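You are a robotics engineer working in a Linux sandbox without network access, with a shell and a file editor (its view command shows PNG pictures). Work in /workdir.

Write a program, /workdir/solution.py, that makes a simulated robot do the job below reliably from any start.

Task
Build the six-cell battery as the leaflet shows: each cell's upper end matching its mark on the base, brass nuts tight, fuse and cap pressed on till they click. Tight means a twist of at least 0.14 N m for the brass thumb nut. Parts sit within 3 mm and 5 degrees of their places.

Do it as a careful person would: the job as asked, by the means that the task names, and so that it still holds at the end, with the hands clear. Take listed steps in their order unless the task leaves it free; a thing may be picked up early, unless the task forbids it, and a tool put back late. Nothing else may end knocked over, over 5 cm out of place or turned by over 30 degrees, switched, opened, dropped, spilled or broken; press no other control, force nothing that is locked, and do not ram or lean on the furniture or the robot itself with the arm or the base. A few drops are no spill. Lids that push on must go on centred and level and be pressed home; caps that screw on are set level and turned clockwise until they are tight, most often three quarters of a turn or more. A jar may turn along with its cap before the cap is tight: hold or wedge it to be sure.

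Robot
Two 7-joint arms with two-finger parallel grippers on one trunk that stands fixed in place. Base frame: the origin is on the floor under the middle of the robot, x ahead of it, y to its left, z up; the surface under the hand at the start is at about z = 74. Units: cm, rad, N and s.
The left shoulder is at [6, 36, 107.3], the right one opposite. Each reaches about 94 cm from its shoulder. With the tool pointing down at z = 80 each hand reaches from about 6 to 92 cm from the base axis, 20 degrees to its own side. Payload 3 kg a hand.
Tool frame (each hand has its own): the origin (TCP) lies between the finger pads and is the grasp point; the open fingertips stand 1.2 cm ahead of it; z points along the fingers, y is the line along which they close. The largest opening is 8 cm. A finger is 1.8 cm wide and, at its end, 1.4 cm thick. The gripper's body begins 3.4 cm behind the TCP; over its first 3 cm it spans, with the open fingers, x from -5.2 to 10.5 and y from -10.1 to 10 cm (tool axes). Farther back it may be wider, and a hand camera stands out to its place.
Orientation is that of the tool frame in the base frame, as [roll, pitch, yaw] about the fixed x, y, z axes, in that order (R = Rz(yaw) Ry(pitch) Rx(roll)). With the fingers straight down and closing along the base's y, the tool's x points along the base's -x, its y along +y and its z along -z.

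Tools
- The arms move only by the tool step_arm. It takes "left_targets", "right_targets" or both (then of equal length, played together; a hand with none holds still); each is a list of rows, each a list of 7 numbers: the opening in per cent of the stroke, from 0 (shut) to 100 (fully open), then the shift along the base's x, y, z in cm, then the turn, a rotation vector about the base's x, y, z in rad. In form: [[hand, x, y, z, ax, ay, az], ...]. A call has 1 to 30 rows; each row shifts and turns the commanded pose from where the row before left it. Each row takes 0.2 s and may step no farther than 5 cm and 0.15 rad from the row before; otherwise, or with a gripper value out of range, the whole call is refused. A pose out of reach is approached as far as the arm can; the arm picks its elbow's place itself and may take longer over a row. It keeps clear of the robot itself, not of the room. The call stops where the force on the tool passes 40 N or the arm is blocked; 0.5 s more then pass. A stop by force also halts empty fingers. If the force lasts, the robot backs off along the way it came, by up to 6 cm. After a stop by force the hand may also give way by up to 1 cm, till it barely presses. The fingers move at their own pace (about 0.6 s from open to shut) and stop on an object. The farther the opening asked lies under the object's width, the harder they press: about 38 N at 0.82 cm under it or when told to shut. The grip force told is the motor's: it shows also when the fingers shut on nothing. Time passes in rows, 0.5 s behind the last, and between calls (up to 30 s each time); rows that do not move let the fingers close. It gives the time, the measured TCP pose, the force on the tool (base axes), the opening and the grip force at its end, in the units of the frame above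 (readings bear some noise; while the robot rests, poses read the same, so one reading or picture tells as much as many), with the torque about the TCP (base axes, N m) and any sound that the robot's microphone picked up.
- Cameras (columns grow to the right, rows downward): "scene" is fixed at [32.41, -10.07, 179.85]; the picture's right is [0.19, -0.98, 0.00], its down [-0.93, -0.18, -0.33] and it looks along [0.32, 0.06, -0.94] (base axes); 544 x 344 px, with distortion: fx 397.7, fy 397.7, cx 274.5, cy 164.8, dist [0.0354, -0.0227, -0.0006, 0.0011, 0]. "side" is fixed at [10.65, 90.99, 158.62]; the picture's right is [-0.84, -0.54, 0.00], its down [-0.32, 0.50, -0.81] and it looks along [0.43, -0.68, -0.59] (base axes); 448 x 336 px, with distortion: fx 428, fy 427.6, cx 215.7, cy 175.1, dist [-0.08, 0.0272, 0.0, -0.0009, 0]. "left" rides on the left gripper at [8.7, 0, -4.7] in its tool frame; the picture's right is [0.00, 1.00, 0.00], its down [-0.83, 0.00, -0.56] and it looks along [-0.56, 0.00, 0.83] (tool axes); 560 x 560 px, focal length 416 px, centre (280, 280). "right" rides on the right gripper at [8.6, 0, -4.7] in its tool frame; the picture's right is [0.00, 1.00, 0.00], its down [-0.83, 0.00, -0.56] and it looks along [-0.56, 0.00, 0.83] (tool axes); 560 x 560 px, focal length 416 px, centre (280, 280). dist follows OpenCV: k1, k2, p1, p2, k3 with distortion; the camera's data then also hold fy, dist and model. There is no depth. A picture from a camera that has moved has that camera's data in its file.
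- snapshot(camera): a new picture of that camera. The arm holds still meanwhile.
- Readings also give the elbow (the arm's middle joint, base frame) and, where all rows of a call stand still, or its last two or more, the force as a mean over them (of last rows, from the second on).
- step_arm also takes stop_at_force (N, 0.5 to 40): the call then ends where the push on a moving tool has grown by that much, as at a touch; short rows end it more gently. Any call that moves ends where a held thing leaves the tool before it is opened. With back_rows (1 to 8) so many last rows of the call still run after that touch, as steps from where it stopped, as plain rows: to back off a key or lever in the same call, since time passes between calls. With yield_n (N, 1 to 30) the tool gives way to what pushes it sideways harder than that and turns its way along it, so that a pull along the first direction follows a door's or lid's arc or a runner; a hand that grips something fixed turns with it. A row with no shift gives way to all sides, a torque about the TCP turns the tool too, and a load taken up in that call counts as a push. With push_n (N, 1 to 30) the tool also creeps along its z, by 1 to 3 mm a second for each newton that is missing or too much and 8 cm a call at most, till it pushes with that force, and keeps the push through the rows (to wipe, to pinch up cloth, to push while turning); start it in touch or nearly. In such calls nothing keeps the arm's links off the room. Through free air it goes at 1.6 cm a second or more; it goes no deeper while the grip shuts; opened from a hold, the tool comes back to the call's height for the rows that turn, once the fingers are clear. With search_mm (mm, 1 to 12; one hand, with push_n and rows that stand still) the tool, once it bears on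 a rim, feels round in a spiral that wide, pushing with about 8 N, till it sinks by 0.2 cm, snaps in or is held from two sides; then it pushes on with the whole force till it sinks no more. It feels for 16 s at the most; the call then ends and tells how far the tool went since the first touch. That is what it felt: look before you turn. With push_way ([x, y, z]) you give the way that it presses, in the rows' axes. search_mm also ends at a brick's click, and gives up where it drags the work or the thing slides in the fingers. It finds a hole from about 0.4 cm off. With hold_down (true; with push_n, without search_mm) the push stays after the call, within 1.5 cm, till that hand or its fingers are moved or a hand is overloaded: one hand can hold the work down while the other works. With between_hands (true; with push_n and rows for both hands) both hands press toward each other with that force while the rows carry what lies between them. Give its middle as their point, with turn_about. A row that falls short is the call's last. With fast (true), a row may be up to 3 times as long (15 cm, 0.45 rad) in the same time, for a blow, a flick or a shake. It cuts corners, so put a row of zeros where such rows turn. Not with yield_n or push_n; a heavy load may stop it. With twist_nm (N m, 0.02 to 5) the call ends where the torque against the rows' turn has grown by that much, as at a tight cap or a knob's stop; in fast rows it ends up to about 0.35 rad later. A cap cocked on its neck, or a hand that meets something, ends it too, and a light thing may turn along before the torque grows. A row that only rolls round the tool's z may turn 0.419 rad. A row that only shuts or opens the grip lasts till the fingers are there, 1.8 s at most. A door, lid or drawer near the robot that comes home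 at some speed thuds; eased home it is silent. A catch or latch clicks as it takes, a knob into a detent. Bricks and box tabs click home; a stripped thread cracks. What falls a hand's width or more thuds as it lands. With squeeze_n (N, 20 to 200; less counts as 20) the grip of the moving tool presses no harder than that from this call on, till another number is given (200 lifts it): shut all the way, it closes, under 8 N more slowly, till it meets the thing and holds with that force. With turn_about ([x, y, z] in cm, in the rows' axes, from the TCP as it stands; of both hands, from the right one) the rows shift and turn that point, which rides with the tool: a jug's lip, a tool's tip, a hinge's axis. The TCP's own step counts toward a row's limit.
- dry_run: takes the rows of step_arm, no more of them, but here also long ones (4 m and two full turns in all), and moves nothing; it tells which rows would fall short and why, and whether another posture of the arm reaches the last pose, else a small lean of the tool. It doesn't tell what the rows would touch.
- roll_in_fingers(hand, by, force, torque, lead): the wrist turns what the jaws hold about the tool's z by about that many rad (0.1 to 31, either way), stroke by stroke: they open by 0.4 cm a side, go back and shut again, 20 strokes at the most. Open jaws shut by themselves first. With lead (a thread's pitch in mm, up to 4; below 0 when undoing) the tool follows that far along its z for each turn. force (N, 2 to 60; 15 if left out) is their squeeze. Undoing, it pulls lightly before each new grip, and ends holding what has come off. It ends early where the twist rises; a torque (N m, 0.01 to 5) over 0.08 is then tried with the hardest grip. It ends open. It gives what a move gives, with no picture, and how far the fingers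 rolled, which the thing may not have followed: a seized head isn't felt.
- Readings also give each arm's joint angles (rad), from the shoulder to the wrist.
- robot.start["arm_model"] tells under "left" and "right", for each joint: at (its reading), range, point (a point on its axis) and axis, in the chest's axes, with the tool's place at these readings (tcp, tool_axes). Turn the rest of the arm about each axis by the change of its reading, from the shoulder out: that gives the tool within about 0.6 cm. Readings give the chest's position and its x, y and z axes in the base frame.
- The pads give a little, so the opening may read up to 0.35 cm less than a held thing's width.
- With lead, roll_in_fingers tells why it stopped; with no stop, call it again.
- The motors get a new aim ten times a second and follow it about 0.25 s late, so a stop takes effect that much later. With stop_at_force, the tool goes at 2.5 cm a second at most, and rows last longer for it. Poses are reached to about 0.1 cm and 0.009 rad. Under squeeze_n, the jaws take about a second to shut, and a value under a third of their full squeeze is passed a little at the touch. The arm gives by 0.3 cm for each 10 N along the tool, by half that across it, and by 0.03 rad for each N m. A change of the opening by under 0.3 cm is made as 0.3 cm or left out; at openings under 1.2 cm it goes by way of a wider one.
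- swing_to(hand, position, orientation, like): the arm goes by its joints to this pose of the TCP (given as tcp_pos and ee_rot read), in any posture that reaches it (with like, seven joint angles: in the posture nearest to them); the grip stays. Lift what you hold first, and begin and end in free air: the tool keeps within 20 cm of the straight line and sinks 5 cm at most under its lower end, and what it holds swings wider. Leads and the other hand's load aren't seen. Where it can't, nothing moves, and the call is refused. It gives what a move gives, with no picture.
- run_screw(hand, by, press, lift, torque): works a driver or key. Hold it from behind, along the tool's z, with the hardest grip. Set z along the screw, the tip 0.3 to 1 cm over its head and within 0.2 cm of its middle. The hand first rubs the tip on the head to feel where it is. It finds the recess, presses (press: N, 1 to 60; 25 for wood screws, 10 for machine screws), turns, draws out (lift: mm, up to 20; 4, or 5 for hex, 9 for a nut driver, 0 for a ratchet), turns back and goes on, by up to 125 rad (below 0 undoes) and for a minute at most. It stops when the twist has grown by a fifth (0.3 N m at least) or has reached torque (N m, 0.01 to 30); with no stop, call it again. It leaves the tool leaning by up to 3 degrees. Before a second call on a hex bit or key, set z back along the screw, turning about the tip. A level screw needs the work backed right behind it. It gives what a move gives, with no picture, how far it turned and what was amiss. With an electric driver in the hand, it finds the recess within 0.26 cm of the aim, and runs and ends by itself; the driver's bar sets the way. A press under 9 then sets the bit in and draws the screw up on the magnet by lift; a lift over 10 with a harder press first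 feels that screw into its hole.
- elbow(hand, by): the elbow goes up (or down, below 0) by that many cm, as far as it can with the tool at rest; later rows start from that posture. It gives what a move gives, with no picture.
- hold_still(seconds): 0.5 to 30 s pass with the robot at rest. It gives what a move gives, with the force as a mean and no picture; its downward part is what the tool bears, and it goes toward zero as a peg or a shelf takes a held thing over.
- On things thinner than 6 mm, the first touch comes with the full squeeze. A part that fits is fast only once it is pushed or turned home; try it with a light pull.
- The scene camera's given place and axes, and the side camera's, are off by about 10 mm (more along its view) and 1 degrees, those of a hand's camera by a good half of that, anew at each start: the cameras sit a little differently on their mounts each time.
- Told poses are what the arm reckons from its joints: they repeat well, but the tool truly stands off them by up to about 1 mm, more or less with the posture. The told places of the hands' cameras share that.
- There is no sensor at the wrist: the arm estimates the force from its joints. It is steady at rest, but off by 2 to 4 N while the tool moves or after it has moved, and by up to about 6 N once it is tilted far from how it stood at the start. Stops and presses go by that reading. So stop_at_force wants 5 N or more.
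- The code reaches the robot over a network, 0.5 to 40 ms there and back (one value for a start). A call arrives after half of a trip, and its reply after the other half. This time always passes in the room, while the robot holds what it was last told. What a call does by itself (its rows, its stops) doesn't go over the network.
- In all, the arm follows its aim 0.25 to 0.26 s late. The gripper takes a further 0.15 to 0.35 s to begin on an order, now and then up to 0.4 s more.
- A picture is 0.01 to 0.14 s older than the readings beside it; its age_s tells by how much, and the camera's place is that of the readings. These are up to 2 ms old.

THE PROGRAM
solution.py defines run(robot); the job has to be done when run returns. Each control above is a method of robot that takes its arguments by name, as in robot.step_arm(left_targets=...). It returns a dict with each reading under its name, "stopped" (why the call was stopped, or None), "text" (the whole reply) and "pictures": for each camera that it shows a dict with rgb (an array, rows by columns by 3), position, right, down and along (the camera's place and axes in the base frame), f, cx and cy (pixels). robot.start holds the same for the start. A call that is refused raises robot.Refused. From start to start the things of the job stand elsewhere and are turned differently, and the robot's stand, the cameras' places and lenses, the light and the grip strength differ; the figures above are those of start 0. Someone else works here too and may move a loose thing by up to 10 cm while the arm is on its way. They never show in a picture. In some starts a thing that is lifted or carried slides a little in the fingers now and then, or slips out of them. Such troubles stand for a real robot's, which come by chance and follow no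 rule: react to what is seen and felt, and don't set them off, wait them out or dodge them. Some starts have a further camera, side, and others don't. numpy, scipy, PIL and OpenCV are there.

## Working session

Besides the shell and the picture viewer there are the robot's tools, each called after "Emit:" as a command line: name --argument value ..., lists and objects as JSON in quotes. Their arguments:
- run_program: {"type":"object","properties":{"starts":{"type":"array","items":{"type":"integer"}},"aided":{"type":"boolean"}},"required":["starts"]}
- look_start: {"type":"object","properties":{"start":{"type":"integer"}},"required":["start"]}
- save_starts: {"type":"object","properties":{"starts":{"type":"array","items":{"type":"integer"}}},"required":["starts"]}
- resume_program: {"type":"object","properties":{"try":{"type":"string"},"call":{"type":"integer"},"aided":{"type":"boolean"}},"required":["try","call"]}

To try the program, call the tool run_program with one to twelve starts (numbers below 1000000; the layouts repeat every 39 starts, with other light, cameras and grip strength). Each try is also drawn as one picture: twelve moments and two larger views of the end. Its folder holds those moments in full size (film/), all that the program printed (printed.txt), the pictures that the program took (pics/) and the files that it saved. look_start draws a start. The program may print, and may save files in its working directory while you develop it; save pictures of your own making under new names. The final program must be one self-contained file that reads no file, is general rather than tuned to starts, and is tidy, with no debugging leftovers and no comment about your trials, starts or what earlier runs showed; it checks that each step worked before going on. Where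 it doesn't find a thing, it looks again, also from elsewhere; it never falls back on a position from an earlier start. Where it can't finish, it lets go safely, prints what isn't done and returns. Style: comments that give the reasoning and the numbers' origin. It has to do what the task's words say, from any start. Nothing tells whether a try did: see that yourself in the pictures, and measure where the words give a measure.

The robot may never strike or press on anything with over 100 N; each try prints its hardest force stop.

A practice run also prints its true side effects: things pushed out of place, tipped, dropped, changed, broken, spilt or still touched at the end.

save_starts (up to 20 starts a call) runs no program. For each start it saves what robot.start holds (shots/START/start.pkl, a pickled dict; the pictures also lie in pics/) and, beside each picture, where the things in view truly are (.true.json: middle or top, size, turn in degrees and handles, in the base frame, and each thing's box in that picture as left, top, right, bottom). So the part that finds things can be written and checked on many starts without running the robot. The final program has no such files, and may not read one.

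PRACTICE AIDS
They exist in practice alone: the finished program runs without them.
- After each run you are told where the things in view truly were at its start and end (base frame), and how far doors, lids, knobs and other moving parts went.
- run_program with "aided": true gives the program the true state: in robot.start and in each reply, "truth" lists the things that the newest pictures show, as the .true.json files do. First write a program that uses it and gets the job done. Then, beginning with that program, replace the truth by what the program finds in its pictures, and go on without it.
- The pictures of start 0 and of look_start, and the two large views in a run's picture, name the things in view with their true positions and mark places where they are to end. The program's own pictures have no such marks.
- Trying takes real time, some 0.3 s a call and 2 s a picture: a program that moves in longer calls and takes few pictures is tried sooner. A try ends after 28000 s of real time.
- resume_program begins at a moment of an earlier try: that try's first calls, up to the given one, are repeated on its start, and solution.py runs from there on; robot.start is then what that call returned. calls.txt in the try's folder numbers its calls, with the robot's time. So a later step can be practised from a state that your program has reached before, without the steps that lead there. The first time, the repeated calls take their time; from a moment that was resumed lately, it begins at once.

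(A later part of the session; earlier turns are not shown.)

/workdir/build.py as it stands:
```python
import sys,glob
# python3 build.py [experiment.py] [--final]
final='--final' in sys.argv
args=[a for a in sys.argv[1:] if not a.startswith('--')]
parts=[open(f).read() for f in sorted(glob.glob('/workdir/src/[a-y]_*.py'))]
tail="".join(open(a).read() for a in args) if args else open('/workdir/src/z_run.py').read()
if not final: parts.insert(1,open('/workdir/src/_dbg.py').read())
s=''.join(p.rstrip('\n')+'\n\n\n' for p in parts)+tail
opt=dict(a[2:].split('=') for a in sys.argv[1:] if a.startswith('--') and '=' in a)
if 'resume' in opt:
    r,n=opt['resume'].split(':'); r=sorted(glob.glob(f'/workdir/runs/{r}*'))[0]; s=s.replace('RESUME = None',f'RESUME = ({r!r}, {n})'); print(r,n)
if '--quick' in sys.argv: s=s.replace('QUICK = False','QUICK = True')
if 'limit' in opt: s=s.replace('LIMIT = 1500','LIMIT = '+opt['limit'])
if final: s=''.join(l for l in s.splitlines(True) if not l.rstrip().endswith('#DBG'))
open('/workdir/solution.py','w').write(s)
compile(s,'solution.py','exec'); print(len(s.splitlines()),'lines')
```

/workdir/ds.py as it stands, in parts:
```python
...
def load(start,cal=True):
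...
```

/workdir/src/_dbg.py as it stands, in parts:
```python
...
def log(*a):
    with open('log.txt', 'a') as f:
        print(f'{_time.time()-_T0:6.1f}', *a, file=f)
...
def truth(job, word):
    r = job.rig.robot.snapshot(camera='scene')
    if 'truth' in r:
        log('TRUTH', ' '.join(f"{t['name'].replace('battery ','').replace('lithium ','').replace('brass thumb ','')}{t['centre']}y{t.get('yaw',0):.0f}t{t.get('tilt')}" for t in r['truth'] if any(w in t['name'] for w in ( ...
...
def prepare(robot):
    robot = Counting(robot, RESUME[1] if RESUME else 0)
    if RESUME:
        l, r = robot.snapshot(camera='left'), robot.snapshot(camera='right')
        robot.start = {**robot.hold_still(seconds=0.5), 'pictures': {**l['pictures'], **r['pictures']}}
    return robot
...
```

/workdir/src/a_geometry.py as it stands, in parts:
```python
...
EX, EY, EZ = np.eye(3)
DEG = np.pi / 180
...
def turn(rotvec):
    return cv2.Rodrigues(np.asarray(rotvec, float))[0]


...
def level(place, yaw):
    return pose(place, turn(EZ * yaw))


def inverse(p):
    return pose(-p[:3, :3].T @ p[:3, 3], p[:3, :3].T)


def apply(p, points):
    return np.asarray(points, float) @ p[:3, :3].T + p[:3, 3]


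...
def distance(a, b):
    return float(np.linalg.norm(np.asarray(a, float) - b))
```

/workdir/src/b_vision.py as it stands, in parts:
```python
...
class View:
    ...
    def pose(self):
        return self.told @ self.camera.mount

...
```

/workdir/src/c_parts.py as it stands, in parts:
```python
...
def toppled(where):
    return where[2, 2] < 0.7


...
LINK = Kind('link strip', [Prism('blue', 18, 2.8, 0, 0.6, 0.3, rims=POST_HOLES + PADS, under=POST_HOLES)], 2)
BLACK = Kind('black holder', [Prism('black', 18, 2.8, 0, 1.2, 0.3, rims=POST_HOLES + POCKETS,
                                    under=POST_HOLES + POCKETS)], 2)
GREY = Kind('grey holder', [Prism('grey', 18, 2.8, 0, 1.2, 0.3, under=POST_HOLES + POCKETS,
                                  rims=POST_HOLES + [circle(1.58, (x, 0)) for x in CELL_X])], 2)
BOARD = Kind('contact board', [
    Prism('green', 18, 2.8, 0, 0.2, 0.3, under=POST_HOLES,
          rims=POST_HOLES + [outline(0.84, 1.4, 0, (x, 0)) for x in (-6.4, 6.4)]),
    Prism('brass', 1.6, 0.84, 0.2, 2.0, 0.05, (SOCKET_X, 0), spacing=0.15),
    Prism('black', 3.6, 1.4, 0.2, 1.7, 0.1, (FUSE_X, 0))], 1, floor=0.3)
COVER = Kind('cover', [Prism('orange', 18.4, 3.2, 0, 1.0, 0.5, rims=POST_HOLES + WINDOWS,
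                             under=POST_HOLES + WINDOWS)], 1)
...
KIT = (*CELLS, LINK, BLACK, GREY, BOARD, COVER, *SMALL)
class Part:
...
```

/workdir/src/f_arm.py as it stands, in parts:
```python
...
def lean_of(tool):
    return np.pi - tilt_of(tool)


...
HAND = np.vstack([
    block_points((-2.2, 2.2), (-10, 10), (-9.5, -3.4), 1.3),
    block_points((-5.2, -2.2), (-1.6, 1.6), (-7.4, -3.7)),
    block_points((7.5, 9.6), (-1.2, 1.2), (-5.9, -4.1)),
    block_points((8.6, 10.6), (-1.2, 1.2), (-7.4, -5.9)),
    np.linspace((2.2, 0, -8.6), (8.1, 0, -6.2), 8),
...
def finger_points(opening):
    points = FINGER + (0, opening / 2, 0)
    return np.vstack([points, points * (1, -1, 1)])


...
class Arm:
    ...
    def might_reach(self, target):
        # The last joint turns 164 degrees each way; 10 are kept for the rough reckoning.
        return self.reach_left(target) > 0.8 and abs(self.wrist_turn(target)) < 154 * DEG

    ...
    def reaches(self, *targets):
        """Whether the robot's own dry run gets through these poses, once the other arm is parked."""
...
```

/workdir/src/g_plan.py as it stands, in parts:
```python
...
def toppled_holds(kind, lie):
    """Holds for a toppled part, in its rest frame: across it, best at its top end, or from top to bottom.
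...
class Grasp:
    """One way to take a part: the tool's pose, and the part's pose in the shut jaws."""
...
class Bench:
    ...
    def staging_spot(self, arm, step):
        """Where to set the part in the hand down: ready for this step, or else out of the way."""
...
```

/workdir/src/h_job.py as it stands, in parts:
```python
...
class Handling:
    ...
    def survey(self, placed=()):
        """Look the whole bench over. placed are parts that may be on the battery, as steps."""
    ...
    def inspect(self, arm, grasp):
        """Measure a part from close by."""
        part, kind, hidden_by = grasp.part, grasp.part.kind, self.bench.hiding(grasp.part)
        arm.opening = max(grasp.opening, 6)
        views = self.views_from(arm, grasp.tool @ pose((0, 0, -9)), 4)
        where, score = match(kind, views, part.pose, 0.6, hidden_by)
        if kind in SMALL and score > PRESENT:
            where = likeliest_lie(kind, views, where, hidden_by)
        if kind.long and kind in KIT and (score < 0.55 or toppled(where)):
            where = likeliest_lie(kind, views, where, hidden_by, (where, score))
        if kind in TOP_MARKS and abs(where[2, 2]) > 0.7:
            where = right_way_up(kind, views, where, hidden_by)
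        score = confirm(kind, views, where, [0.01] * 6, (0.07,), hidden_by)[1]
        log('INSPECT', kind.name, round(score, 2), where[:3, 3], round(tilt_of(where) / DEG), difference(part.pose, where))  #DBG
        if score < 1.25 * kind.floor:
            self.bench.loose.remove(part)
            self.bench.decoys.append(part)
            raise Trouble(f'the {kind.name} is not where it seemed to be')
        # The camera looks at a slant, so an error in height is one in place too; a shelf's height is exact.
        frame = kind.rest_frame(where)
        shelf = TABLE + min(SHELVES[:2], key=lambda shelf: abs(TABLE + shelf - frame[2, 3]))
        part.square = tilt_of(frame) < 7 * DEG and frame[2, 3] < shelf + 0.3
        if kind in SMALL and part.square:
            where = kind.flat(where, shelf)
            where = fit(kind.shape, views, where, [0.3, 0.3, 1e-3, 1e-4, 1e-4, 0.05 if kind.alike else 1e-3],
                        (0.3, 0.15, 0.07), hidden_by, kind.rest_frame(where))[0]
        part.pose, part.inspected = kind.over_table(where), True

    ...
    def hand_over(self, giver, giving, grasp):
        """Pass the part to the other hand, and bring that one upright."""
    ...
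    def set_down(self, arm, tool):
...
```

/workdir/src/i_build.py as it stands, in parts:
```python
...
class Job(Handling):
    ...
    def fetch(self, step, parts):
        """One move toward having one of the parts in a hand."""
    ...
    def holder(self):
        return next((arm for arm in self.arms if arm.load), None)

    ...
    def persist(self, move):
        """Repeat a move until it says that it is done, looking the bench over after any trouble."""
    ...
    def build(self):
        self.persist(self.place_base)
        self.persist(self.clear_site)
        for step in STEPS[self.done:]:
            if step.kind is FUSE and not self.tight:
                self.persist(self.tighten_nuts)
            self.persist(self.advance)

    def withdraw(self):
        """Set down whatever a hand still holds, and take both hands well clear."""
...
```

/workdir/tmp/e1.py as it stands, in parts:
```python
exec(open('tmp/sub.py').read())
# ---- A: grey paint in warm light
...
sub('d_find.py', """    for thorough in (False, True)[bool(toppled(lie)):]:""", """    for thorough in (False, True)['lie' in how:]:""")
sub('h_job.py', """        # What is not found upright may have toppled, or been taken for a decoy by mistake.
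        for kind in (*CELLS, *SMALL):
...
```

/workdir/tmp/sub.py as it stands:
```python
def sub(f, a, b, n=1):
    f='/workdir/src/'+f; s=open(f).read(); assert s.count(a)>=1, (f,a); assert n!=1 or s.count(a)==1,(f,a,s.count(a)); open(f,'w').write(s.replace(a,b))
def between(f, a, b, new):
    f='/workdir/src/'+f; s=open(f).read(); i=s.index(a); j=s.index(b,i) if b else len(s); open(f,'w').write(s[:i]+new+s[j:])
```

```bash
cd /workdir && awk '$1>345 && $1<400' runs/045_start132/log.txt | grep -vE "picture|STATE" | cut -c1-220 | sed 's/J\[[^]]*\]//' | head -90
```

```text
 345.2     +step_arm {'left_targets': 6} t=844.4 L[78.23, 24.69, 86.32] F[1.4, -0.8, -0.6] w5.96  | 
 345.9     +step_arm {'left_targets': 2} t=845.5 L[78.32, 32.72, 86.33] F[1.1, -2.0, -1.3] w5.96  | 
 346.5 INSPECT contact board 0.79 [78.234 31.952 75.453] 0 [-0.033 -0.085 -0.074  0.004 -0.003 -0.003]
 347.1 PICK 2.41 left contact board
 347.4     +step_arm {'left_targets': 2} t=846.9 L[78.06, 28.78, 80.35] F[0.4, 1.5, 0.7] w4.77  | 
 347.7     +step_arm {'left_targets': 1, 'stop_at_force': 8} t=847.6 L[78.04, 28.73, 80.31] F[0.3, 0.9, 0.2] w4.77  | 
 348.2 TAKE left contact board 0.86 cost 2.0 lean 0 True [ 0.035 -0.031 -0.    -0.     0.    -0.001]
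 349.1     +step_arm {'left_targets': 11, 'stop_at_force': 7} t=850.3 L[78.11, 28.71, 77.32] F[0.6, -1.0, 1.2] w4.77  | 
 349.8     +step_arm {'left_targets': 1, 'squeeze_n': 200} t=851.9 L[78.11, 28.71, 77.33] F[0.5, -0.9, 1.2] w3.51  | 
 349.8 GRIP 3.51 3.6
 350.4     +step_arm {'left_targets': 3} t=853.1 L[78.04, 28.76, 80.84] F[0.1, -0.2, -1.4] w3.51  | 
 351.0 HELD contact board 0.97 1 [-0.053 -0.031  0.001 -0.014 -0.001 -0.004]
 351.1 PUT left contact board (0, 0) (0.0, 8.8)
 352.9     +step_arm {'left_targets': 13} t=856.2 L[70.39, 8.91, 90.57] F[0.8, 0.8, -1.6] w3.51  | 
 354.1     +step_arm {'left_targets': 3} t=857.4 L[58.89, 12.5, 90.54] F[0.8, -1.0, -0.5] w3.51  | 
 355.3 LOCATE 2 0.8 0.8 [61.744 11.748 74.021] [ 0.114 -0.032 -0.147 -0.004 -0.003 -0.001]
 356.3     +step_arm {'left_targets': 2} t=859.7 L[64.79, 10.75, 88.28] F[-0.4, 0.1, -1.5] w3.51  | 
 356.8 HELD contact board 0.97 1 [-0.003 -0.001  0.001 -0.001 -0.    -0.002]
 357.2     +step_arm {'left_targets': 1} t=860.5 L[64.79, 10.78, 87.89] F[0.7, -1.4, -0.9] w3.51  | 
 357.6     +step_arm {'left_targets': 1, 'stop_at_force': 8} t=861.2 L[64.81, 10.78, 87.36] F[-0.5, -1.1, -0.8] w3.51  | 
 358.2 HELD contact board 0.92 1 [-0.004  0.004 -0.001 -0.002 -0.001 -0.002]
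 359.2 LOCATE 3 0.77 0.77 [61.733 11.737 74.03 ] [-0.007 -0.014  0.009 -0.     0.     0.001]
 359.9     +step_arm {'left_targets': 2} t=863.2 L[64.88, 10.71, 87.24] F[0.4, 0.2, -1.1] w3.51  | 
 360.4     +step_arm {'left_targets': 2} t=864.1 L[64.8, 10.72, 87.09] F[0.4, -0.1, -1.4] w3.51  | 
 360.8     +step_arm {'left_targets': 2} t=865.0 L[64.84, 10.75, 87.12] F[0.1, -0.3, -0.6] w3.51  | 
 361.2     +step_arm {'left_targets': 2} t=865.9 L[64.84, 10.76, 87.12] F[-0.2, -0.4, -1.0] w3.51  | 
 361.6     +step_arm {'left_targets': 2} t=866.9 L[64.85, 10.75, 87.13] F[0.3, -0.2, -0.9] w3.51  | 
 362.1     +step_arm {'left_targets': 2} t=867.8 L[64.84, 10.76, 87.09] F[-0.3, -0.1, -0.1] w3.51  | 
 362.1 AT [-8.225 -0.017 11.262  8.174  0.057 11.176]
 363.9     +step_arm {'left_targets': 9, 'stop_at_force': 7} t=869.4 L[64.83, 10.64, 86.66] F[-1.6, 0.0, 0.7] w3.51  | stopped in row 6 (left hand): the force on the tool changed by a
 364.4 HELD contact board 0.95 1 [-0.007  0.007 -0.004  0.001 -0.002 -0.002]
 364.4 IN 10.79 False
 365.6     +step_arm {'left_targets': 4} t=870.8 L[64.87, 10.73, 88.2] F[1.3, 0.1, -1.0] w3.51  | 
 365.7 PUT left contact board (0.09, 0) (0.0, 8.8)
 366.2     +step_arm {'left_targets': 2} t=871.8 L[59.17, 12.67, 90.22] F[-1.0, -0.1, -1.3] w3.51  | 
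 367.4     +step_arm {'left_targets': 3} t=873.0 L[70.74, 9.03, 90.19] F[-0.5, 1.7, 0.2] w3.51  | 
 368.6 LOCATE 2 0.81 0.81 [61.77  11.725 74.067] [ 0.039  0.     0.037  0.002 -0.002  0.001]
 369.3     +step_arm {'left_targets': 2} t=874.6 L[64.97, 10.89, 88.13] F[0.9, -0.7, -1.2] w3.51  | 
 369.9 HELD contact board 0.96 1 [ 0.012 -0.004  0.     0.003  0.002  0.003]
 370.3     +step_arm {'left_targets': 1} t=875.4 L[64.98, 10.91, 87.7] F[0.9, -0.2, -0.5] w3.51  | 
 370.7     +step_arm {'left_targets': 1, 'stop_at_force': 8} t=876.1 L[64.98, 10.9, 87.2] F[0.0, -0.4, -1.2] w3.51  | 
 371.2 HELD contact board 0.97 1 [-0.011  0.006 -0.005 -0.001 -0.002 -0.002]
 372.2 LOCATE 3 0.73 0.73 [61.758 11.721 74.042] [-0.011 -0.008 -0.025 -0.002  0.    -0.001]
 373.0     +step_arm {'left_targets': 2} t=878.0 L[64.92, 10.8, 87.2] F[0.3, 1.0, -1.3] w3.51  | 
 373.3     +step_arm {'left_targets': 2} t=878.9 L[64.9, 10.85, 87.06] F[0.9, -0.4, 0.6] w3.51  | 
 373.7     +step_arm {'left_targets': 2} t=879.8 L[64.93, 10.76, 87.17] F[1.2, -0.4, -1.0] w3.51  | 
 374.2     +step_arm {'left_targets': 2} t=880.8 L[64.87, 10.78, 87.2] F[0.6, -0.1, -1.1] w3.51  | 
 374.6     +step_arm {'left_targets': 2} t=881.7 L[64.87, 10.83, 87.15] F[-0.8, -0.7, 0.1] w3.51  | 
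 375.0     +step_arm {'left_targets': 2} t=882.6 L[64.94, 10.78, 87.1] F[2.1, -0.1, -0.4] w3.51  | 
 375.0 AT [-8.149  0.047 11.188  8.251  0.089 11.195]
 376.7     +step_arm {'left_targets': 9, 'stop_at_force': 7} t=884.3 L[64.88, 10.8, 86.76] F[0.6, -1.8, -1.0] w3.51  | stopped in row 6 (left hand): the force on the tool changed by a
 377.2 HELD contact board 0.97 1 [-0.004  0.004 -0.001  0.001 -0.001 -0.001]
 377.2 IN 10.89 False
 378.0     +step_arm {'left_targets': 4} t=885.6 L[64.92, 10.81, 88.27] F[1.2, -1.4, -1.5] w3.51  | 
 378.0 PUT left contact board (-0.09, 0) (0.0, 8.8)
 378.5     +step_arm {'left_targets': 2} t=886.6 L[59.12, 12.38, 90.23] F[1.5, -1.4, -0.4] w3.51  | 
 379.8     +step_arm {'left_targets': 3} t=887.7 L[70.61, 8.75, 90.17] F[-0.1, -0.3, -0.6] w3.51  | 
 380.9 LOCATE 2 0.75 0.75 [61.747 11.751 73.973] [-0.02   0.025 -0.069 -0.002  0.    -0.002]
 381.6     +step_arm {'left_targets': 2} t=889.3 L[64.81, 10.69, 88.11] F[2.1, -1.4, -1.2] w3.51  | 
 382.1 HELD contact board 0.96 1 [-0.006  0.003 -0.004  0.004 -0.001 -0.001]
 382.4     +step_arm {'left_targets': 1} t=890.1 L[64.91, 10.65, 87.66] F[1.2, -0.1, -1.3] w3.51  | 
 382.8     +step_arm {'left_targets': 1, 'stop_at_force': 8} t=890.8 L[64.86, 10.67, 87.14] F[0.5, 0.3, -0.8] w3.51  | 
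 383.3 HELD contact board 0.97 1 [ 0.006 -0.003  0.002 -0.002  0.001  0.001]
 384.4 LOCATE 3 0.74 0.74 [61.736 11.745 74.011] [-0.008 -0.009  0.038  0.001  0.     0.001]
 385.4     +step_arm {'left_targets': 2} t=892.8 L[64.87, 10.69, 87.1] F[0.4, -0.1, 0.4] w3.51  | 
 385.9     +step_arm {'left_targets': 2} t=893.7 L[64.88, 10.67, 87.14] F[-0.1, 0.0, -0.3] w3.51  | 
 386.4     +step_arm {'left_targets': 2} t=894.6 L[64.87, 10.66, 87.12] F[0.3, 0.4, -1.1] w3.51  | 
 386.9     +step_arm {'left_targets': 2} t=895.5 L[64.8, 10.62, 87.09] F[0.6, 0.1, -0.6] w3.51  | 
 387.4     +step_arm {'left_targets': 2} t=896.5 L[64.83, 10.67, 87.06] F[0.9, 0.4, -0.8] w3.51  | 
 387.9     +step_arm {'left_targets': 2} t=897.4 L[64.83, 10.69, 87.18] F[-0.1, -0.2, -0.6] w3.51  | 
 387.9 AT [-8.213 -0.    11.305  8.187 -0.094 11.306]
 389.6     +step_arm {'left_targets': 9, 'stop_at_force': 7} t=899.7 L[64.83, 10.71, 85.51] F[0.4, -0.3, 1.1] w3.51  | 
 390.1 HELD contact board 0.96 1 [ 0.014 -0.016 -0.     0.009  0.001  0.004]
 390.1 IN 9.66 False
 392.0     +step_arm {'left_targets': 3, 'stop_at_force': 7} t=901.1 L[64.82, 10.68, 84.75] F[-0.5, 0.3, 0.5] w3.51  | stopped in row 3 (left hand): the force on the tool changed by a
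 392.0 DOWN TO 8.88
 393.3     +step_arm {'left_targets': 1} t=902.2 L[64.82, 10.67, 84.76] F[-0.1, -0.1, -0.1] w4.81  | 
 393.6     +step_arm {'left_targets': 3} t=903.3 L[64.82, 10.72, 87.76] F[0.3, -0.4, -1.3] w4.81  | 
 394.3     +step_arm {'left_targets': 12} t=906.2 L[59.91, 6.2, 92.32] F[0.3, 1.2, -1.4] w7.99  | 
 395.2     +step_arm {'left_targets': 3} t=907.3 L[63.6, 17.52, 92.31] F[-0.4, -2.1, 0.7] w7.99  | 
 396.3 LOCATE 2 0.79 0.79 [61.674 11.769 74.058] [-0.066  0.004  0.047  0.001 -0.     0.001]
 396.3 SEEN contact board 0.81 [-8.137  0.007  8.792  8.263  0.02   8.803]
 396.9 TRUTH base[61.8, 11.8, 79.4]y-18t0 contact board[61.8, 11.8, 83.8]y-18t0
 397.2 PICK 0.35 right cover
 397.6     +step_arm {'left_targets': 2} t=909.2 L[63.67, 17.55, 99.97] F[1.3, -1.1, -1.4] w7.99  | 
 398.2     +swing_to {'hand': 'left'} t=911.4 L[39.97, 50.03, 110.01] F[1.3, -0.4, -0.3] w7.99  | 
 399.0     +step_arm {'right_targets': 13} t=914.6 R[48.38, -2.94, 84.72] F[0.0, -0.2, 1.3] w5.96  | 
 399.8     +step_arm {'right_targets': 2} t=915.6 R[44.46, 4.0, 84.52] F[0.0, 0.2, 0.2] w5.96  | 
```

```bash
cd /workdir && python3 - <<'EOF'
exec(open('tmp/sub.py').read())
sub('h_job.py', "        if kind.long and kind in KIT and (score < 0.55 or toppled(where)):", "        # Upside down, the grey holder differs only in its holes' size, and still scores fairly well.\n        if kind is GREY or kind.long and kind in KIT and (score < 0.55 or toppled(where)):")
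EOF
cat > exp/edge.py <<'EOF'
def meeting2(giver, lie):
    kind, taker, options = giver.load.kind, giver.other, []
    for yaw, roll in itertools.product((0, np.pi), np.arange(8) * np.pi / 4):
        part = Part(kind, level((48, 0, 100), yaw) @ pose(axes=turn(roll * EX)) @ pose(-kind.middle))
        giving = part.pose @ inverse(giver.held)
        own = cKDTree(apply(giving, np.vstack([HAND, finger_points(giver.width + 1.3)])))
        for hold in toppled_holds(kind, lie):
          for pitch in (0, 0.3, -0.3):
            grasp = Grasp(Part(kind, pose(90 * EZ) @ lie), hold, pitch, np.zeros(2))
            grasp.part, grasp.tool = part, part.pose @ inverse(grasp.held)
            hands = (giver, giving), (taker, grasp.tool)
            if (all(arm.sign * tool[1, 2] < -0.3 and arm.might_reach(tool) for arm, tool in hands)
                    and own.query(apply(grasp.tool, np.vstack([HAND, finger_points(grasp.width + 2)])))[0].min() > 1.2):
                near = max(8 - distance(giving[:3, 3], grasp.tool[:3, 3]), 0)
                options.append((hold[-1] + abs(pitch) + near + sum(lean_of(tool) ** 2 + 0.2 * tool[0, 0] for _, tool in hands), giving, grasp))
    return next((option[1:] for option in sorted(options, key=lambda option: option[0])[:6]
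                 if giver.reaches(option[1]) and taker.reaches(option[2].tool)), None)

def run(robot):
    robot = prepare(robot)
    job = Job(robot)
    job.persist(job.place_base)
    job.survey()
    variant = int(robot.start['left_tcp_pos'][0] * 100) % 2
    log('VARIANT', variant)
    for kind, roll in (((COVER, 90), (BLACK, 90), (BOARD, 180)), ((GREY, 90), (LINK, 90), (BOARD, 90)))[variant]:
      try:
        lie = kind.lie(pose(axes=turn(roll * DEG * EX)))
        for _ in range(6):
            if job.holder(): break
            job.fetch(None, [p for p in job.bench.loose if p.kind is kind])
        arm = job.holder()
        way = meeting2(arm, lie) if arm.load.kind is kind else None
        log('SETUP', kind.name, way is not None)
        if way:
            job.hand_over(arm, *way)
        arm = job.holder()
        part = arm.load
        spot = job.bench.staging_spot(arm, None)
        tool = spot[1]
        job.set_down(arm, tool)
        truth(job, 'all')
      except Trouble as t:
        log('TROUBLE in setup', t)
        job.survey()
    job.bench.loose, job.stale = [], True
    log('SETUP DONE')
    try:
        job.build()
        print('The battery is built.')
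    except (Failure, robot.Refused) as failure:
        print(f'Stopped because {failure}.')
    job.withdraw()
    truth(job, 'all')
EOF
python3 build.py exp/edge.py --quick --limit=3000; python3 - <<'EOF'
import pickle
for s in (23,25,27,29,31,32,33,34,36):
    d=pickle.load(open(f'/workdir/shots/{s}/start.pkl','rb')); print(s, d['left_tcp_pos'], int(d['left_tcp_pos'][0]*100)%2)
EOF
```

```text
2516 lines
23 [50.33, 18.16, 107.7] 1
25 [60.63, 11.97, 110.92] 1
27 [48.34, 21.33, 112.67] 0
29 [53.55, 26.55, 105.42] 1
31 [51.26, 21.92, 102.56] 0
32 [65.29, 17.37, 103.97] 1
33 [50.87, 12.33, 107.74] 1
34 [53.52, 28.69, 104.37] 0
36 [65.55, 22.22, 112.58] 1
```

Emit:
run_program --starts '[140,142,144,148]' --aided true

```text
start 140: the program ran to its end; ended at 1163 s after 1034 calls; force stops 0; side effects: none; picture: runs/046_start140/film.png
truly, at the start (base frame, cm): battery base middle [52.7, 11.6, 79.4], turned 164.0 degrees; link strip middle [58.2, 32.2, 75.7], turned -90.0 degrees; black cell holder middle [70.2, 32.2, 76.0], turned -90.0 degrees; grey cell holder middle [51.6, 38.7, 76.0], turned 91.0 degrees; contact board middle [76.2, 32.2, 76.4], turned -90.0 degrees; battery cover middle [64.2, 32.2, 75.9], turned -90.0 degrees; lithium cell middle [44.4, -9.6, 77.5], turned 53.0 degrees; lithium cell middle [66.7, -6.5, 78.1], turned -88.0 degrees; lithium cell middle [66.7, 17.0, 77.5], turned -85.0 degrees; lithium cell middle [71.8, -1.1, 78.1], turned -88.0 degrees; lithium cell middle [75.5, 17.6, 77.5], turned -108.0 degrees; lithium cell middle [66.9, -11.7, 78.1], turned -88.0 degrees; brass thumb nut middle [79.4, -21.4, 74.6], turned 29.0 degrees; brass thumb nut middle [74.4, 9.0, 74.6], turned -145.0 degrees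; purple fuse middle [49.6, -15.1, 74.9], turned -27.0 degrees; red socket cap middle [53.2, -20.3, 74.8], turned -172.0 degrees
truly, at the end (base frame, cm): battery base middle [52.7, 11.7, 79.4], turned 163.0 degrees; link strip middle [52.6, 11.7, 75.3], turned 163.0 degrees; black cell holder middle [52.7, 11.7, 76.2], turned -17.0 degrees; grey cell holder middle [52.7, 11.7, 82.2], turned 163.0 degrees; contact board middle [52.7, 11.7, 83.8], turned 163.0 degrees; battery cover middle [52.7, 11.7, 83.5], turned 163.0 degrees; lithium cell middle [58.4, 10.0, 79.1], turned 127.0 degrees; lithium cell middle [51.6, 12.1, 79.1], turned -29.0 degrees; lithium cell middle [53.8, 11.4, 79.1], turned -27.0 degrees; lithium cell middle [56.2, 10.7, 79.1], turned -29.0 degrees; lithium cell middle [49.3, 12.7, 79.1], turned -80.0 degrees; lithium cell middle [47.0, 13.5, 79.1], turned 15.0 degrees; brass thumb nut middle [60.5, 9.4, 85.1], turned 108.0 degrees; brass thumb nut middle [44.8, 14.1, 85.0], turned 24.0 degrees; purple fuse middle [49.7, 12.7, 84.9], turned 163.0 degrees; red socket cap middle [56.6, 10.6, 84.9], turned 163.0 degrees
The battery is built.

start 142: the program ran to its end; ended at 1607 s after 1449 calls; force stops 0; side effects: none; picture: runs/046_start142/film.png
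truly, at the start (base frame, cm): battery base middle [66.1, 0.5, 79.4], turned -88.0 degrees; link strip middle [57.3, 22.8, 75.7], turned -90.0 degrees; black cell holder middle [69.3, 22.8, 76.0], turned -90.0 degrees; grey cell holder middle [46.2, 28.9, 75.0], turned 58.0 degrees; contact board middle [75.3, 22.9, 76.4], turned -90.0 degrees; battery cover middle [41.8, 1.5, 74.5], turned -27.0 degrees; lithium cell middle [72.2, -33.3, 77.5], turned 73.0 degrees; lithium cell middle [68.9, -20.2, 78.1], turned -85.0 degrees; lithium cell middle [72.7, 6.9, 77.5], turned -124.0 degrees; lithium cell middle [73.6, -14.5, 78.1], turned -85.0 degrees; lithium cell middle [73.0, -5.7, 77.5], turned 97.0 degrees; lithium cell middle [69.4, -25.3, 78.1], turned -85.0 degrees; brass thumb nut middle [48.4, -31.0, 74.6], turned -169.0 degrees; brass thumb nut middle [57.6, -2.3, 74.6], turned -34.0 degrees; purple fuse middle [41.0, -8.0, 74.4], turned 16.0 degrees; red socket cap middle [83.4, -20.8, 74.8], turned 123.0 degrees
truly, at the end (base frame, cm): battery base middle [66.0, 0.3, 79.4], turned -86.0 degrees; link strip middle [65.9, 0.3, 75.3], turned -86.0 degrees; black cell holder middle [66.0, 0.4, 76.2], turned 94.0 degrees; grey cell holder middle [66.0, 0.4, 82.2], turned 94.0 degrees; contact board middle [66.0, 0.3, 83.8], turned -86.0 degrees; battery cover middle [66.0, 0.3, 83.5], turned -86.0 degrees; lithium cell middle [65.9, 1.6, 79.1], turned 122.0 degrees; lithium cell middle [65.8, 4.0, 79.1], turned -52.0 degrees; lithium cell middle [66.2, -3.2, 79.1], turned -165.0 degrees; lithium cell middle [66.4, -5.6, 79.1], turned -65.0 degrees; lithium cell middle [65.6, 6.4, 79.1], turned 130.0 degrees; lithium cell middle [66.0, -0.8, 79.1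], turned -51.0 degrees; brass thumb nut middle [65.5, 8.5, 85.0], turned 77.0 degrees; brass thumb nut middle [66.5, -7.8, 85.0], turned -126.0 degrees; purple fuse middle [66.2, -2.9, 84.9], turned 94.0 degrees; red socket cap middle [65.7, 4.3, 84.9], turned 94.0 degrees
The battery is built.

start 144: the program crashed; ended at 338 s after 218 calls; force stops 0; side effects: pack board is still touched; picture: runs/046_start144/film.png
truly, at the start (base frame, cm): battery base middle [65.4, -0.8, 79.4], turned -68.0 degrees; link strip middle [53.7, -1.4, 74.3], turned 89.0 degrees; black cell holder middle [78.1, 29.8, 75.7], turned -173.0 degrees; grey cell holder middle [47.2, 19.7, 75.5], turned -55.0 degrees; contact board middle [75.0, 14.6, 76.4], turned 92.0 degrees; battery cover middle [63.1, 22.8, 75.9], turned -90.0 degrees; lithium cell middle [48.3, -13.0, 77.5], turned -114.0 degrees; lithium cell middle [67.9, -20.5, 78.1], turned -90.0 degrees; lithium cell middle [78.6, -21.0, 77.5], turned -91.0 degrees; lithium cell middle [73.1, -15.3, 78.1], turned -90.0 degrees; lithium cell middle [76.6, -6.3, 77.5], turned -107.0 degrees; lithium cell middle [67.9, -25.7, 78.1], turned -90.0 degrees; brass thumb nut middle [75.8, -1.4, 74.6], turned -139.0 degrees; brass thumb nut middle [62.1, -18.4, 75.2], turned 114.0 degrees; purple fuse middle [42.4, 7.4, 74.4], turned 93.0 degrees; red socket cap middle [40.0, -14.0, 74.8], turned 119.0 degrees
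truly, at the end (base frame, cm): battery base middle [65.4, -0.8, 79.4], turned -68.0 degrees; link strip middle [53.7, -1.4, 74.3], turned 89.0 degrees; black cell holder middle [46.1, -26.1, 75.4], turned 97.0 degrees; grey cell holder middle [47.2, 19.7, 75.5], turned -55.0 degrees; contact board middle [47.9, -0.6, 98.7], turned 180.0 degrees; battery cover middle [44.1, 0.0, 75.6], turned -120.0 degrees; lithium cell middle [48.3, -13.0, 77.5], turned -114.0 degrees; lithium cell middle [67.9, -20.5, 78.1], turned -90.0 degrees; lithium cell middle [78.6, -21.0, 77.5], turned -91.0 degrees; lithium cell middle [73.1, -15.3, 78.1], turned -90.0 degrees; lithium cell middle [76.6, -6.3, 77.5], turned -107.0 degrees; lithium cell middle [67.9, -25.7, 78.1], turned -90.0 degrees; brass thumb nut middle [75.8, -1.4, 74.6], turned -139.0 degrees; brass thumb nut middle [62.1, -18.4, 75.2], turned 114.0 degrees; purple fuse middle [42.4, 7.4, 74.4], turned 93.0 degrees; red socket cap middle [40.0, -14.0, 74.8], turned 119.0 degrees
Traceback (most recent call last):
  File "solution.py", line 2502, in run
    tool = spot[1]
           ~~~~^^^
TypeError: 'NoneType' object is not subscriptable

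start 148: the program ran to its end; ended at 1200 s after 1026 calls; force stops 0; side effects: none; picture: runs/046_start148/film.png
truly, at the start (base frame, cm): battery base middle [66.9, 5.7, 79.4], turned -90.0 degrees; link strip middle [63.2, 27.2, 75.7], turned -90.0 degrees; black cell holder middle [75.2, 27.2, 76.0], turned -90.0 degrees; grey cell holder middle [48.4, 10.3, 74.6], turned -20.0 degrees; contact board middle [81.2, 27.2, 76.4], turned -90.0 degrees; battery cover middle [51.0, 28.4, 74.5], turned 91.0 degrees; lithium cell middle [50.1, -9.2, 77.5], turned 84.0 degrees; lithium cell middle [74.4, -14.1, 78.1], turned -105.0 degrees; lithium cell middle [75.4, 11.8, 77.5], turned -65.0 degrees; lithium cell middle [80.8, -10.3, 78.1], turned -105.0 degrees; lithium cell middle [80.0, 4.5, 77.5], turned 101.0 degrees; lithium cell middle [73.1, -19.1, 78.1], turned -105.0 degrees; brass thumb nut middle [77.6, -0.5, 74.6], turned -169.0 degrees; brass thumb nut middle [47.8, 2.9, 74.6], turned 18.0 degrees; purple fuse middle [54.6, -1.6, 74.4], turned -50.0 degrees; red socket cap middle [73.4, 5.8, 74.8], turned 170.0 degrees
truly, at the end (base frame, cm): battery base middle [66.7, 5.7, 79.4], turned -90.0 degrees; link strip middle [66.7, 5.7, 75.3], turned 90.0 degrees; black cell holder middle [66.7, 5.8, 76.2], turned -90.0 degrees; grey cell holder middle [66.7, 5.8, 82.2], turned 90.0 degrees; contact board middle [66.7, 5.7, 83.8], turned -90.0 degrees; battery cover middle [66.7, 5.7, 83.5], turned -90.0 degrees; lithium cell middle [66.7, 2.2, 79.1], turned 99.0 degrees; lithium cell middle [66.7, 4.6, 79.1], turned -76.0 degrees; lithium cell middle [66.8, 11.7, 79.1], turned -96.0 degrees; lithium cell middle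 [66.7, -0.2, 79.1], turned -75.0 degrees; lithium cell middle [66.8, 7.0, 79.1], turned 40.0 degrees; lithium cell middle [66.8, 9.4, 79.1], turned -76.0 degrees; brass thumb nut middle [66.7, 13.9, 85.0], turned -20.0 degrees; brass thumb nut middle [66.7, -2.5, 85.0], turned -149.0 degrees; purple fuse middle [66.7, 2.5, 84.9], turned 90.0 degrees; red socket cap middle [66.7, 9.7, 84.9], turned -89.0 degrees
The battery is built.
```

```bash
cd /workdir && ./sm 046; for s in 140 142 148 144; do echo == $s; grep -E "VARIANT|SETUP|LIES|FACE|INSPECT (link|grey|cover|black|cont)|HANDED|TROUBLE|DRAG|FOUND" runs/046_start$s/log.txt | sed 's/np.float64//g' | python3 -c "
import sys,re
for l in sys.stdin:
    if 'FOUND' in l: l=l[:13]+' '.join(re.findall(r'(?:link |black|grey |conta|cover)\[[^\]]*\]t\d+s[\d.]+',l))+'\n'
    print(l[:200].rstrip())" | awk '/SETUP DONE/{f=1} f||/SETUP|VARI/' | head -42; done
```

```text
140 979.4 vco vbl vco li vbl bl pl mi pl mi pl mi gr gr' gr' co vco co nu10.46 nu10.58 vfu fu11.19 fu'11.77 fu'11.08 P20* ca10.32 P20*
142 1307.8 vco vbl vco li vbl bl pl mi pl pl' pl' mi pl mi vgr [grey holder is no longer where it ] [grey holder is not where it seemed] gr vco vco vco co vco co nu10.47 nu10.52 fu vfu [hand did not get to fuse] fu11.12 fu'11.08 P20* ca10.74 ca'10.67 ca'10.34 P20*
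144 278.5 vco vbl
148 962.7 vgr vli vco vpl vpl vca vli li bl pl mi pl mi pl mi vgr gr co co nu10.52 vnu nu10.54 fu11.09 P20* ca10.33 P20*
== 140
 187.8 VARIANT 0
 199.9 SETUP cover True
 227.7 SETUP black holder True
 264.7 SETUP contact board False
 270.4 SETUP DONE
 333.6 FOUND link [58.1 32.3 75.7]t0s0.96 grey [51.5 38.8 76. ]t5s0.89 conta[ 45.9 -28.1  74.1]t1s0.69 black[ 66.  -22.1  75.4]t90s0.63 cover[39.7 -0.2 76.3]t90s0.61
 342.5 FACE link strip True 2.0 1.0
 342.5 INSPECT link strip 0.91 [58.12  32.371 75.376] 1 [ 0.052 -0.    -0.027 -0.018 -0.004  0.002]
 362.2 LIES [(90, (0.84)), (35, (0.15)), (90, (0.84))]
 362.2 INSPECT black holder 0.85 [ 65.91  -22.667  75.471] 90 [-0.097  0.027  1.148 -0.012  3.141 -0.013]
 383.0 HANDED left True
 391.1 INSPECT black holder 0.95 [ 40.009 -21.916  73.968] 0 [ 0.041 -0.008 -0.032  0.001  0.001  0.003]
 578.4 LIES [(5, (0.91)), (5, (0.91)), (72, (0.15)), (177, (0.35))]
 578.4 INSPECT grey holder 0.93 [51.557 38.881 75.38 ] 5 [ 0.078 -0.053  0.011 -0.003  0.002  0.001]
 637.5 INSPECT contact board 0.8 [ 45.912 -28.092  74.089] 0 [-0.001 -0.008  0.064 -0.009  0.001 -0.001]
 670.4 LIES [(90, (0.9)), (17, (0.16)), (90, (0.9)), (163, (0.16))]
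 670.4 INSPECT cover 0.91 [40.608 -0.05  75.509] 90 [-0.127 -0.79  -0.361  0.006  0.012  0.08 ]
 694.9 HANDED right True
 702.2 FACE cover True 2.0 0.49444444444444446
 702.2 INSPECT cover 0.92 [ 42.207 -14.143  73.992] 1 [-0.001  0.012 -0.008  0.012  0.003  0.002]
 727.5 LIES [(1, (0.81)), (126, (0.46)), (178, (0.59))]
 762.6 LIES [(1, (0.77)), (133, (0.45)), (174, (0.59))]
 797.7 LIES [(21, 0.56), (65, 0.24), (94, (0.18))]
 820.6 LIES [(1, (0.59)), (60, 0.1), (90, (0.2))]
 946.6 LIES [(0, (0.97)), (87, (0.4)), (86, (0.65)), (180, (0.77))]
== 142
 188.1 VARIANT 0
 200.8 SETUP cover True
 230.2 SETUP black holder True
 274.1 SETUP contact board True
 295.5 SETUP DONE
 366.6 FOUND link [57.3 22.7 75.6]t0s0.94 grey [46.2 28.9 75. ]t16s0.74 conta[42.3  6.1 75.7]t8s0.38 black[ 48.  -18.1  75.4]t92s0.74 cover[48.   4.1 75.7]t91s0.73
 376.5 FACE link strip True 2.0 1.0
 376.5 INSPECT link strip 0.77 [57.277 22.774 75.487] 3 [ 0.026 -0.016  0.157 -0.054  0.006  0.002]
 400.3 LIES [(90, (0.7)), (34, (0.13)), (90, (0.71))]
 400.3 INSPECT black holder 0.71 [ 47.265 -18.001  75.623] 90 [-0.116  0.218  1.311  0.007  3.13  -0.055]
 426.4 HANDED right True
 435.1 INSPECT black holder 0.67 [ 40.045 -22.037  74.154] 0 [-0.003 -0.016  0.154 -0.006 -0.002 -0.007]
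 631.7 LIES [(2, (0.56)), (2, (0.56)), (50, (0.3)), (179, (0.43))]
 631.7 INSPECT grey holder 0.57 [46.348 29.009 73.987] 2 [ 0.194  0.226 -0.338  0.252 -0.012  0.008]
 646.4 LIES [(2, (0.69)), (2, (0.69)), (74, (0.15)), (179, (0.41))]
 646.4 INSPECT grey holder 0.7 [ 39.925 -22.1    73.979] 2 [-0.087  0.003 -0.021 -0.027  0.001  0.01 ]
 648.3 TROUBLE the grey holder is no longer where it was
 687.1 FOUND conta[42.1  6.1 74.8]t5s0.55 cover[47.8  4.  77.5]t91s0.81 grey [48.6 68.6 76.1]t60s0.43
 694.7 LIES [(59, (0.18)), (17, (0.11)), (56, (0.17)), (163, (0.09))]
 694.7 INSPECT grey holder 0.2 [48.96  67.869 75.317] 59 [-0.357 -0.304 -0.415 -0.007 -0.001  0.079]
 694.7 TROUBLE the grey holder is not where it seemed to be
 733.8 FOUND grey [ 33.9 -27.1  74.7]t1s0.75 conta[42.3  6.  75.5]t2s0.49 cover[48.   4.  75.7]t91s0.83
 741.1 LIES [(1, (0.63)), (1, (0.63)), (89, (0.14)), (179, (0.4))]
 741.1 INSPECT grey holder 0.65 [ 33.957 -26.967  73.754] 1 [ 0.121 -0.055 -0.308  0.017 -0.004 -0.005]
 774.8 LIES [(2, (0.29)), (2, (0.29)), (129, (0.13)), (127, (0.11)), (178, (0.61))]
 774.8 INSPECT contact board 0.63 [42.299  6.066 75.978] 178 [ 0.044 -0.026  0.542  3.13  -0.001 -0.017]
 794.9 HANDED right False
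 806.6 LIES [(178, (0.75)), (2, (0.29)), (125, (0.05)), (115, (0.08)), (178, (0.75))]
 806.6 INSPECT contact board 0.77 [ 45.992 -18.178  75.805] 178 [-0.185  0.093  0.195 -0.     0.031  0.059]
 822.9 HANDED left False
 830.9 LIES [(174, (0.5)), (3, (0.19)), (130, (0.17)), (127, (0.1)), (175, (0.49))]
 830.9 INSPECT contact board 0.58 [ 46.124 -17.853  76.188] 174 [ 0.184  0.131 -0.188 -0.07  -0.135 -3.123]
 849.7 HANDED right True
 858.6 INSPECT contact board 0.65 [ 44.004 -18.02   74.17 ] 0 [ 0.07  -0.008  0.17   0.002  0.005 -0.007]
 889.9 LIES [(90, (0.93)), (39, (0.17)), (90, (0.94)), (141, (0.17))]
 889.9 INSPECT cover 0.94 [48.492  4.156 75.553] 90 [-0.094 -0.114 -0.013 -0.016  0.005 -0.005]
 913.7 HANDED left True
 924.7 FACE cover True 2.0 0.7222222222222222
 924.7 INSPECT cover 0.64 [ 46.329 -12.007  74.169] 2 [ 0.211 -0.125  0.169 -0.031 -0.01   0.001]
 956.1 LIES [(1, (0.75)), (97, (0.49)), (176, (0.6))]
1004.7 LIES [(1, (0.79)), (126, (0.45)), (177, (0.6))]
1054.3 LIES [(1, (0.63)), (118, 0.12), (84, (0.18))]
== 148
 188.5 VARIANT 1
 202.6 SETUP grey holder True
 239.2 SETUP link strip True
 268.1 SETUP contact board False
 273.9 SETUP DONE
 349.5 FOUND black[75.3 27.2 76. ]t0s0.88 conta[ 50.1 -24.2  74.2]t1s0.47 cover[51.1 28.3 74.5]t0s0.88 link [39.9 -2.3 75.8]t94s0.62 grey [52.   7.9 75.5]t91s0.64
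 390.7 LIES [(1, (0.92)), (93, (0.33)), (86, (0.65)), (179, (0.73))]
 405.5 LIES [(90, (0.91)), (37, (0.13)), (90, (0.87)), (143, (0.19))]
 405.5 INSPECT link strip 0.92 [40.267 -2.207 75.579] 90 [ 0.123 -0.171  0.713 -0.074  3.137 -0.099]
 421.8 HANDED right True
 429.2 FACE link strip True 2.0 1.0
 429.2 INSPECT link strip 0.84 [40.167 14.17  74.126] 3 [ 0.063 -0.007  0.126  0.052 -0.002 -0.002]
 450.0 INSPECT black holder 0.9 [75.195 27.191 75.479] 1 [ 0.015  0.088  0.096 -0.009  0.001  0.002]
 627.8 LIES [(91, (0.65)), (36, (0.18)), (91, (0.65)), (145, (0.15))]
 627.8 INSPECT grey holder 0.66 [52.614  8.034 75.424] 91 [ 0.26  -0.072  0.073 -0.011  0.    -0.001]
 658.4 HANDED right True
 669.3 LIES [(0, (0.63)), (0, (0.65)), (72, (0.19)), (180, (0.37))]
 669.3 INSPECT grey holder 0.65 [52.062 10.049 74.056] 0 [ 0.155 -0.035  0.056  0.002  0.    -0.013]
 696.7 INSPECT contact board 0.88 [ 50.034 -24.061  73.999] 0 [ 0.081 -0.063 -0.063 -0.015  0.006  0.001]
 728.7 FACE cover True 2.0 0.65
 728.7 INSPECT cover 0.86 [51.161 28.422 73.978] 1 [ 0.075 -0.095 -0.052 -0.009 -0.003  0.   ]
 761.4 LIES [(1, (0.75)), (96, (0.42)), (179, (0.6))]
 807.4 LIES [(0, (0.73)), (127, (0.44)), (179, (0.57))]
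 826.6 LIES [(3, (0.56)), (95, (0.42)), (178, (0.46))]
 877.4 LIES [(1, (0.62)), (91, 0.1), (85, (0.14))]
 928.9 LIES [(3, (0.67)), (91, (0.28)), (87, (0.44)), (179, (0.48))]
== 144
 182.1 VARIANT 0
 193.4 SETUP cover True
 219.8 SETUP black holder True
 260.9 SETUP contact board True
```

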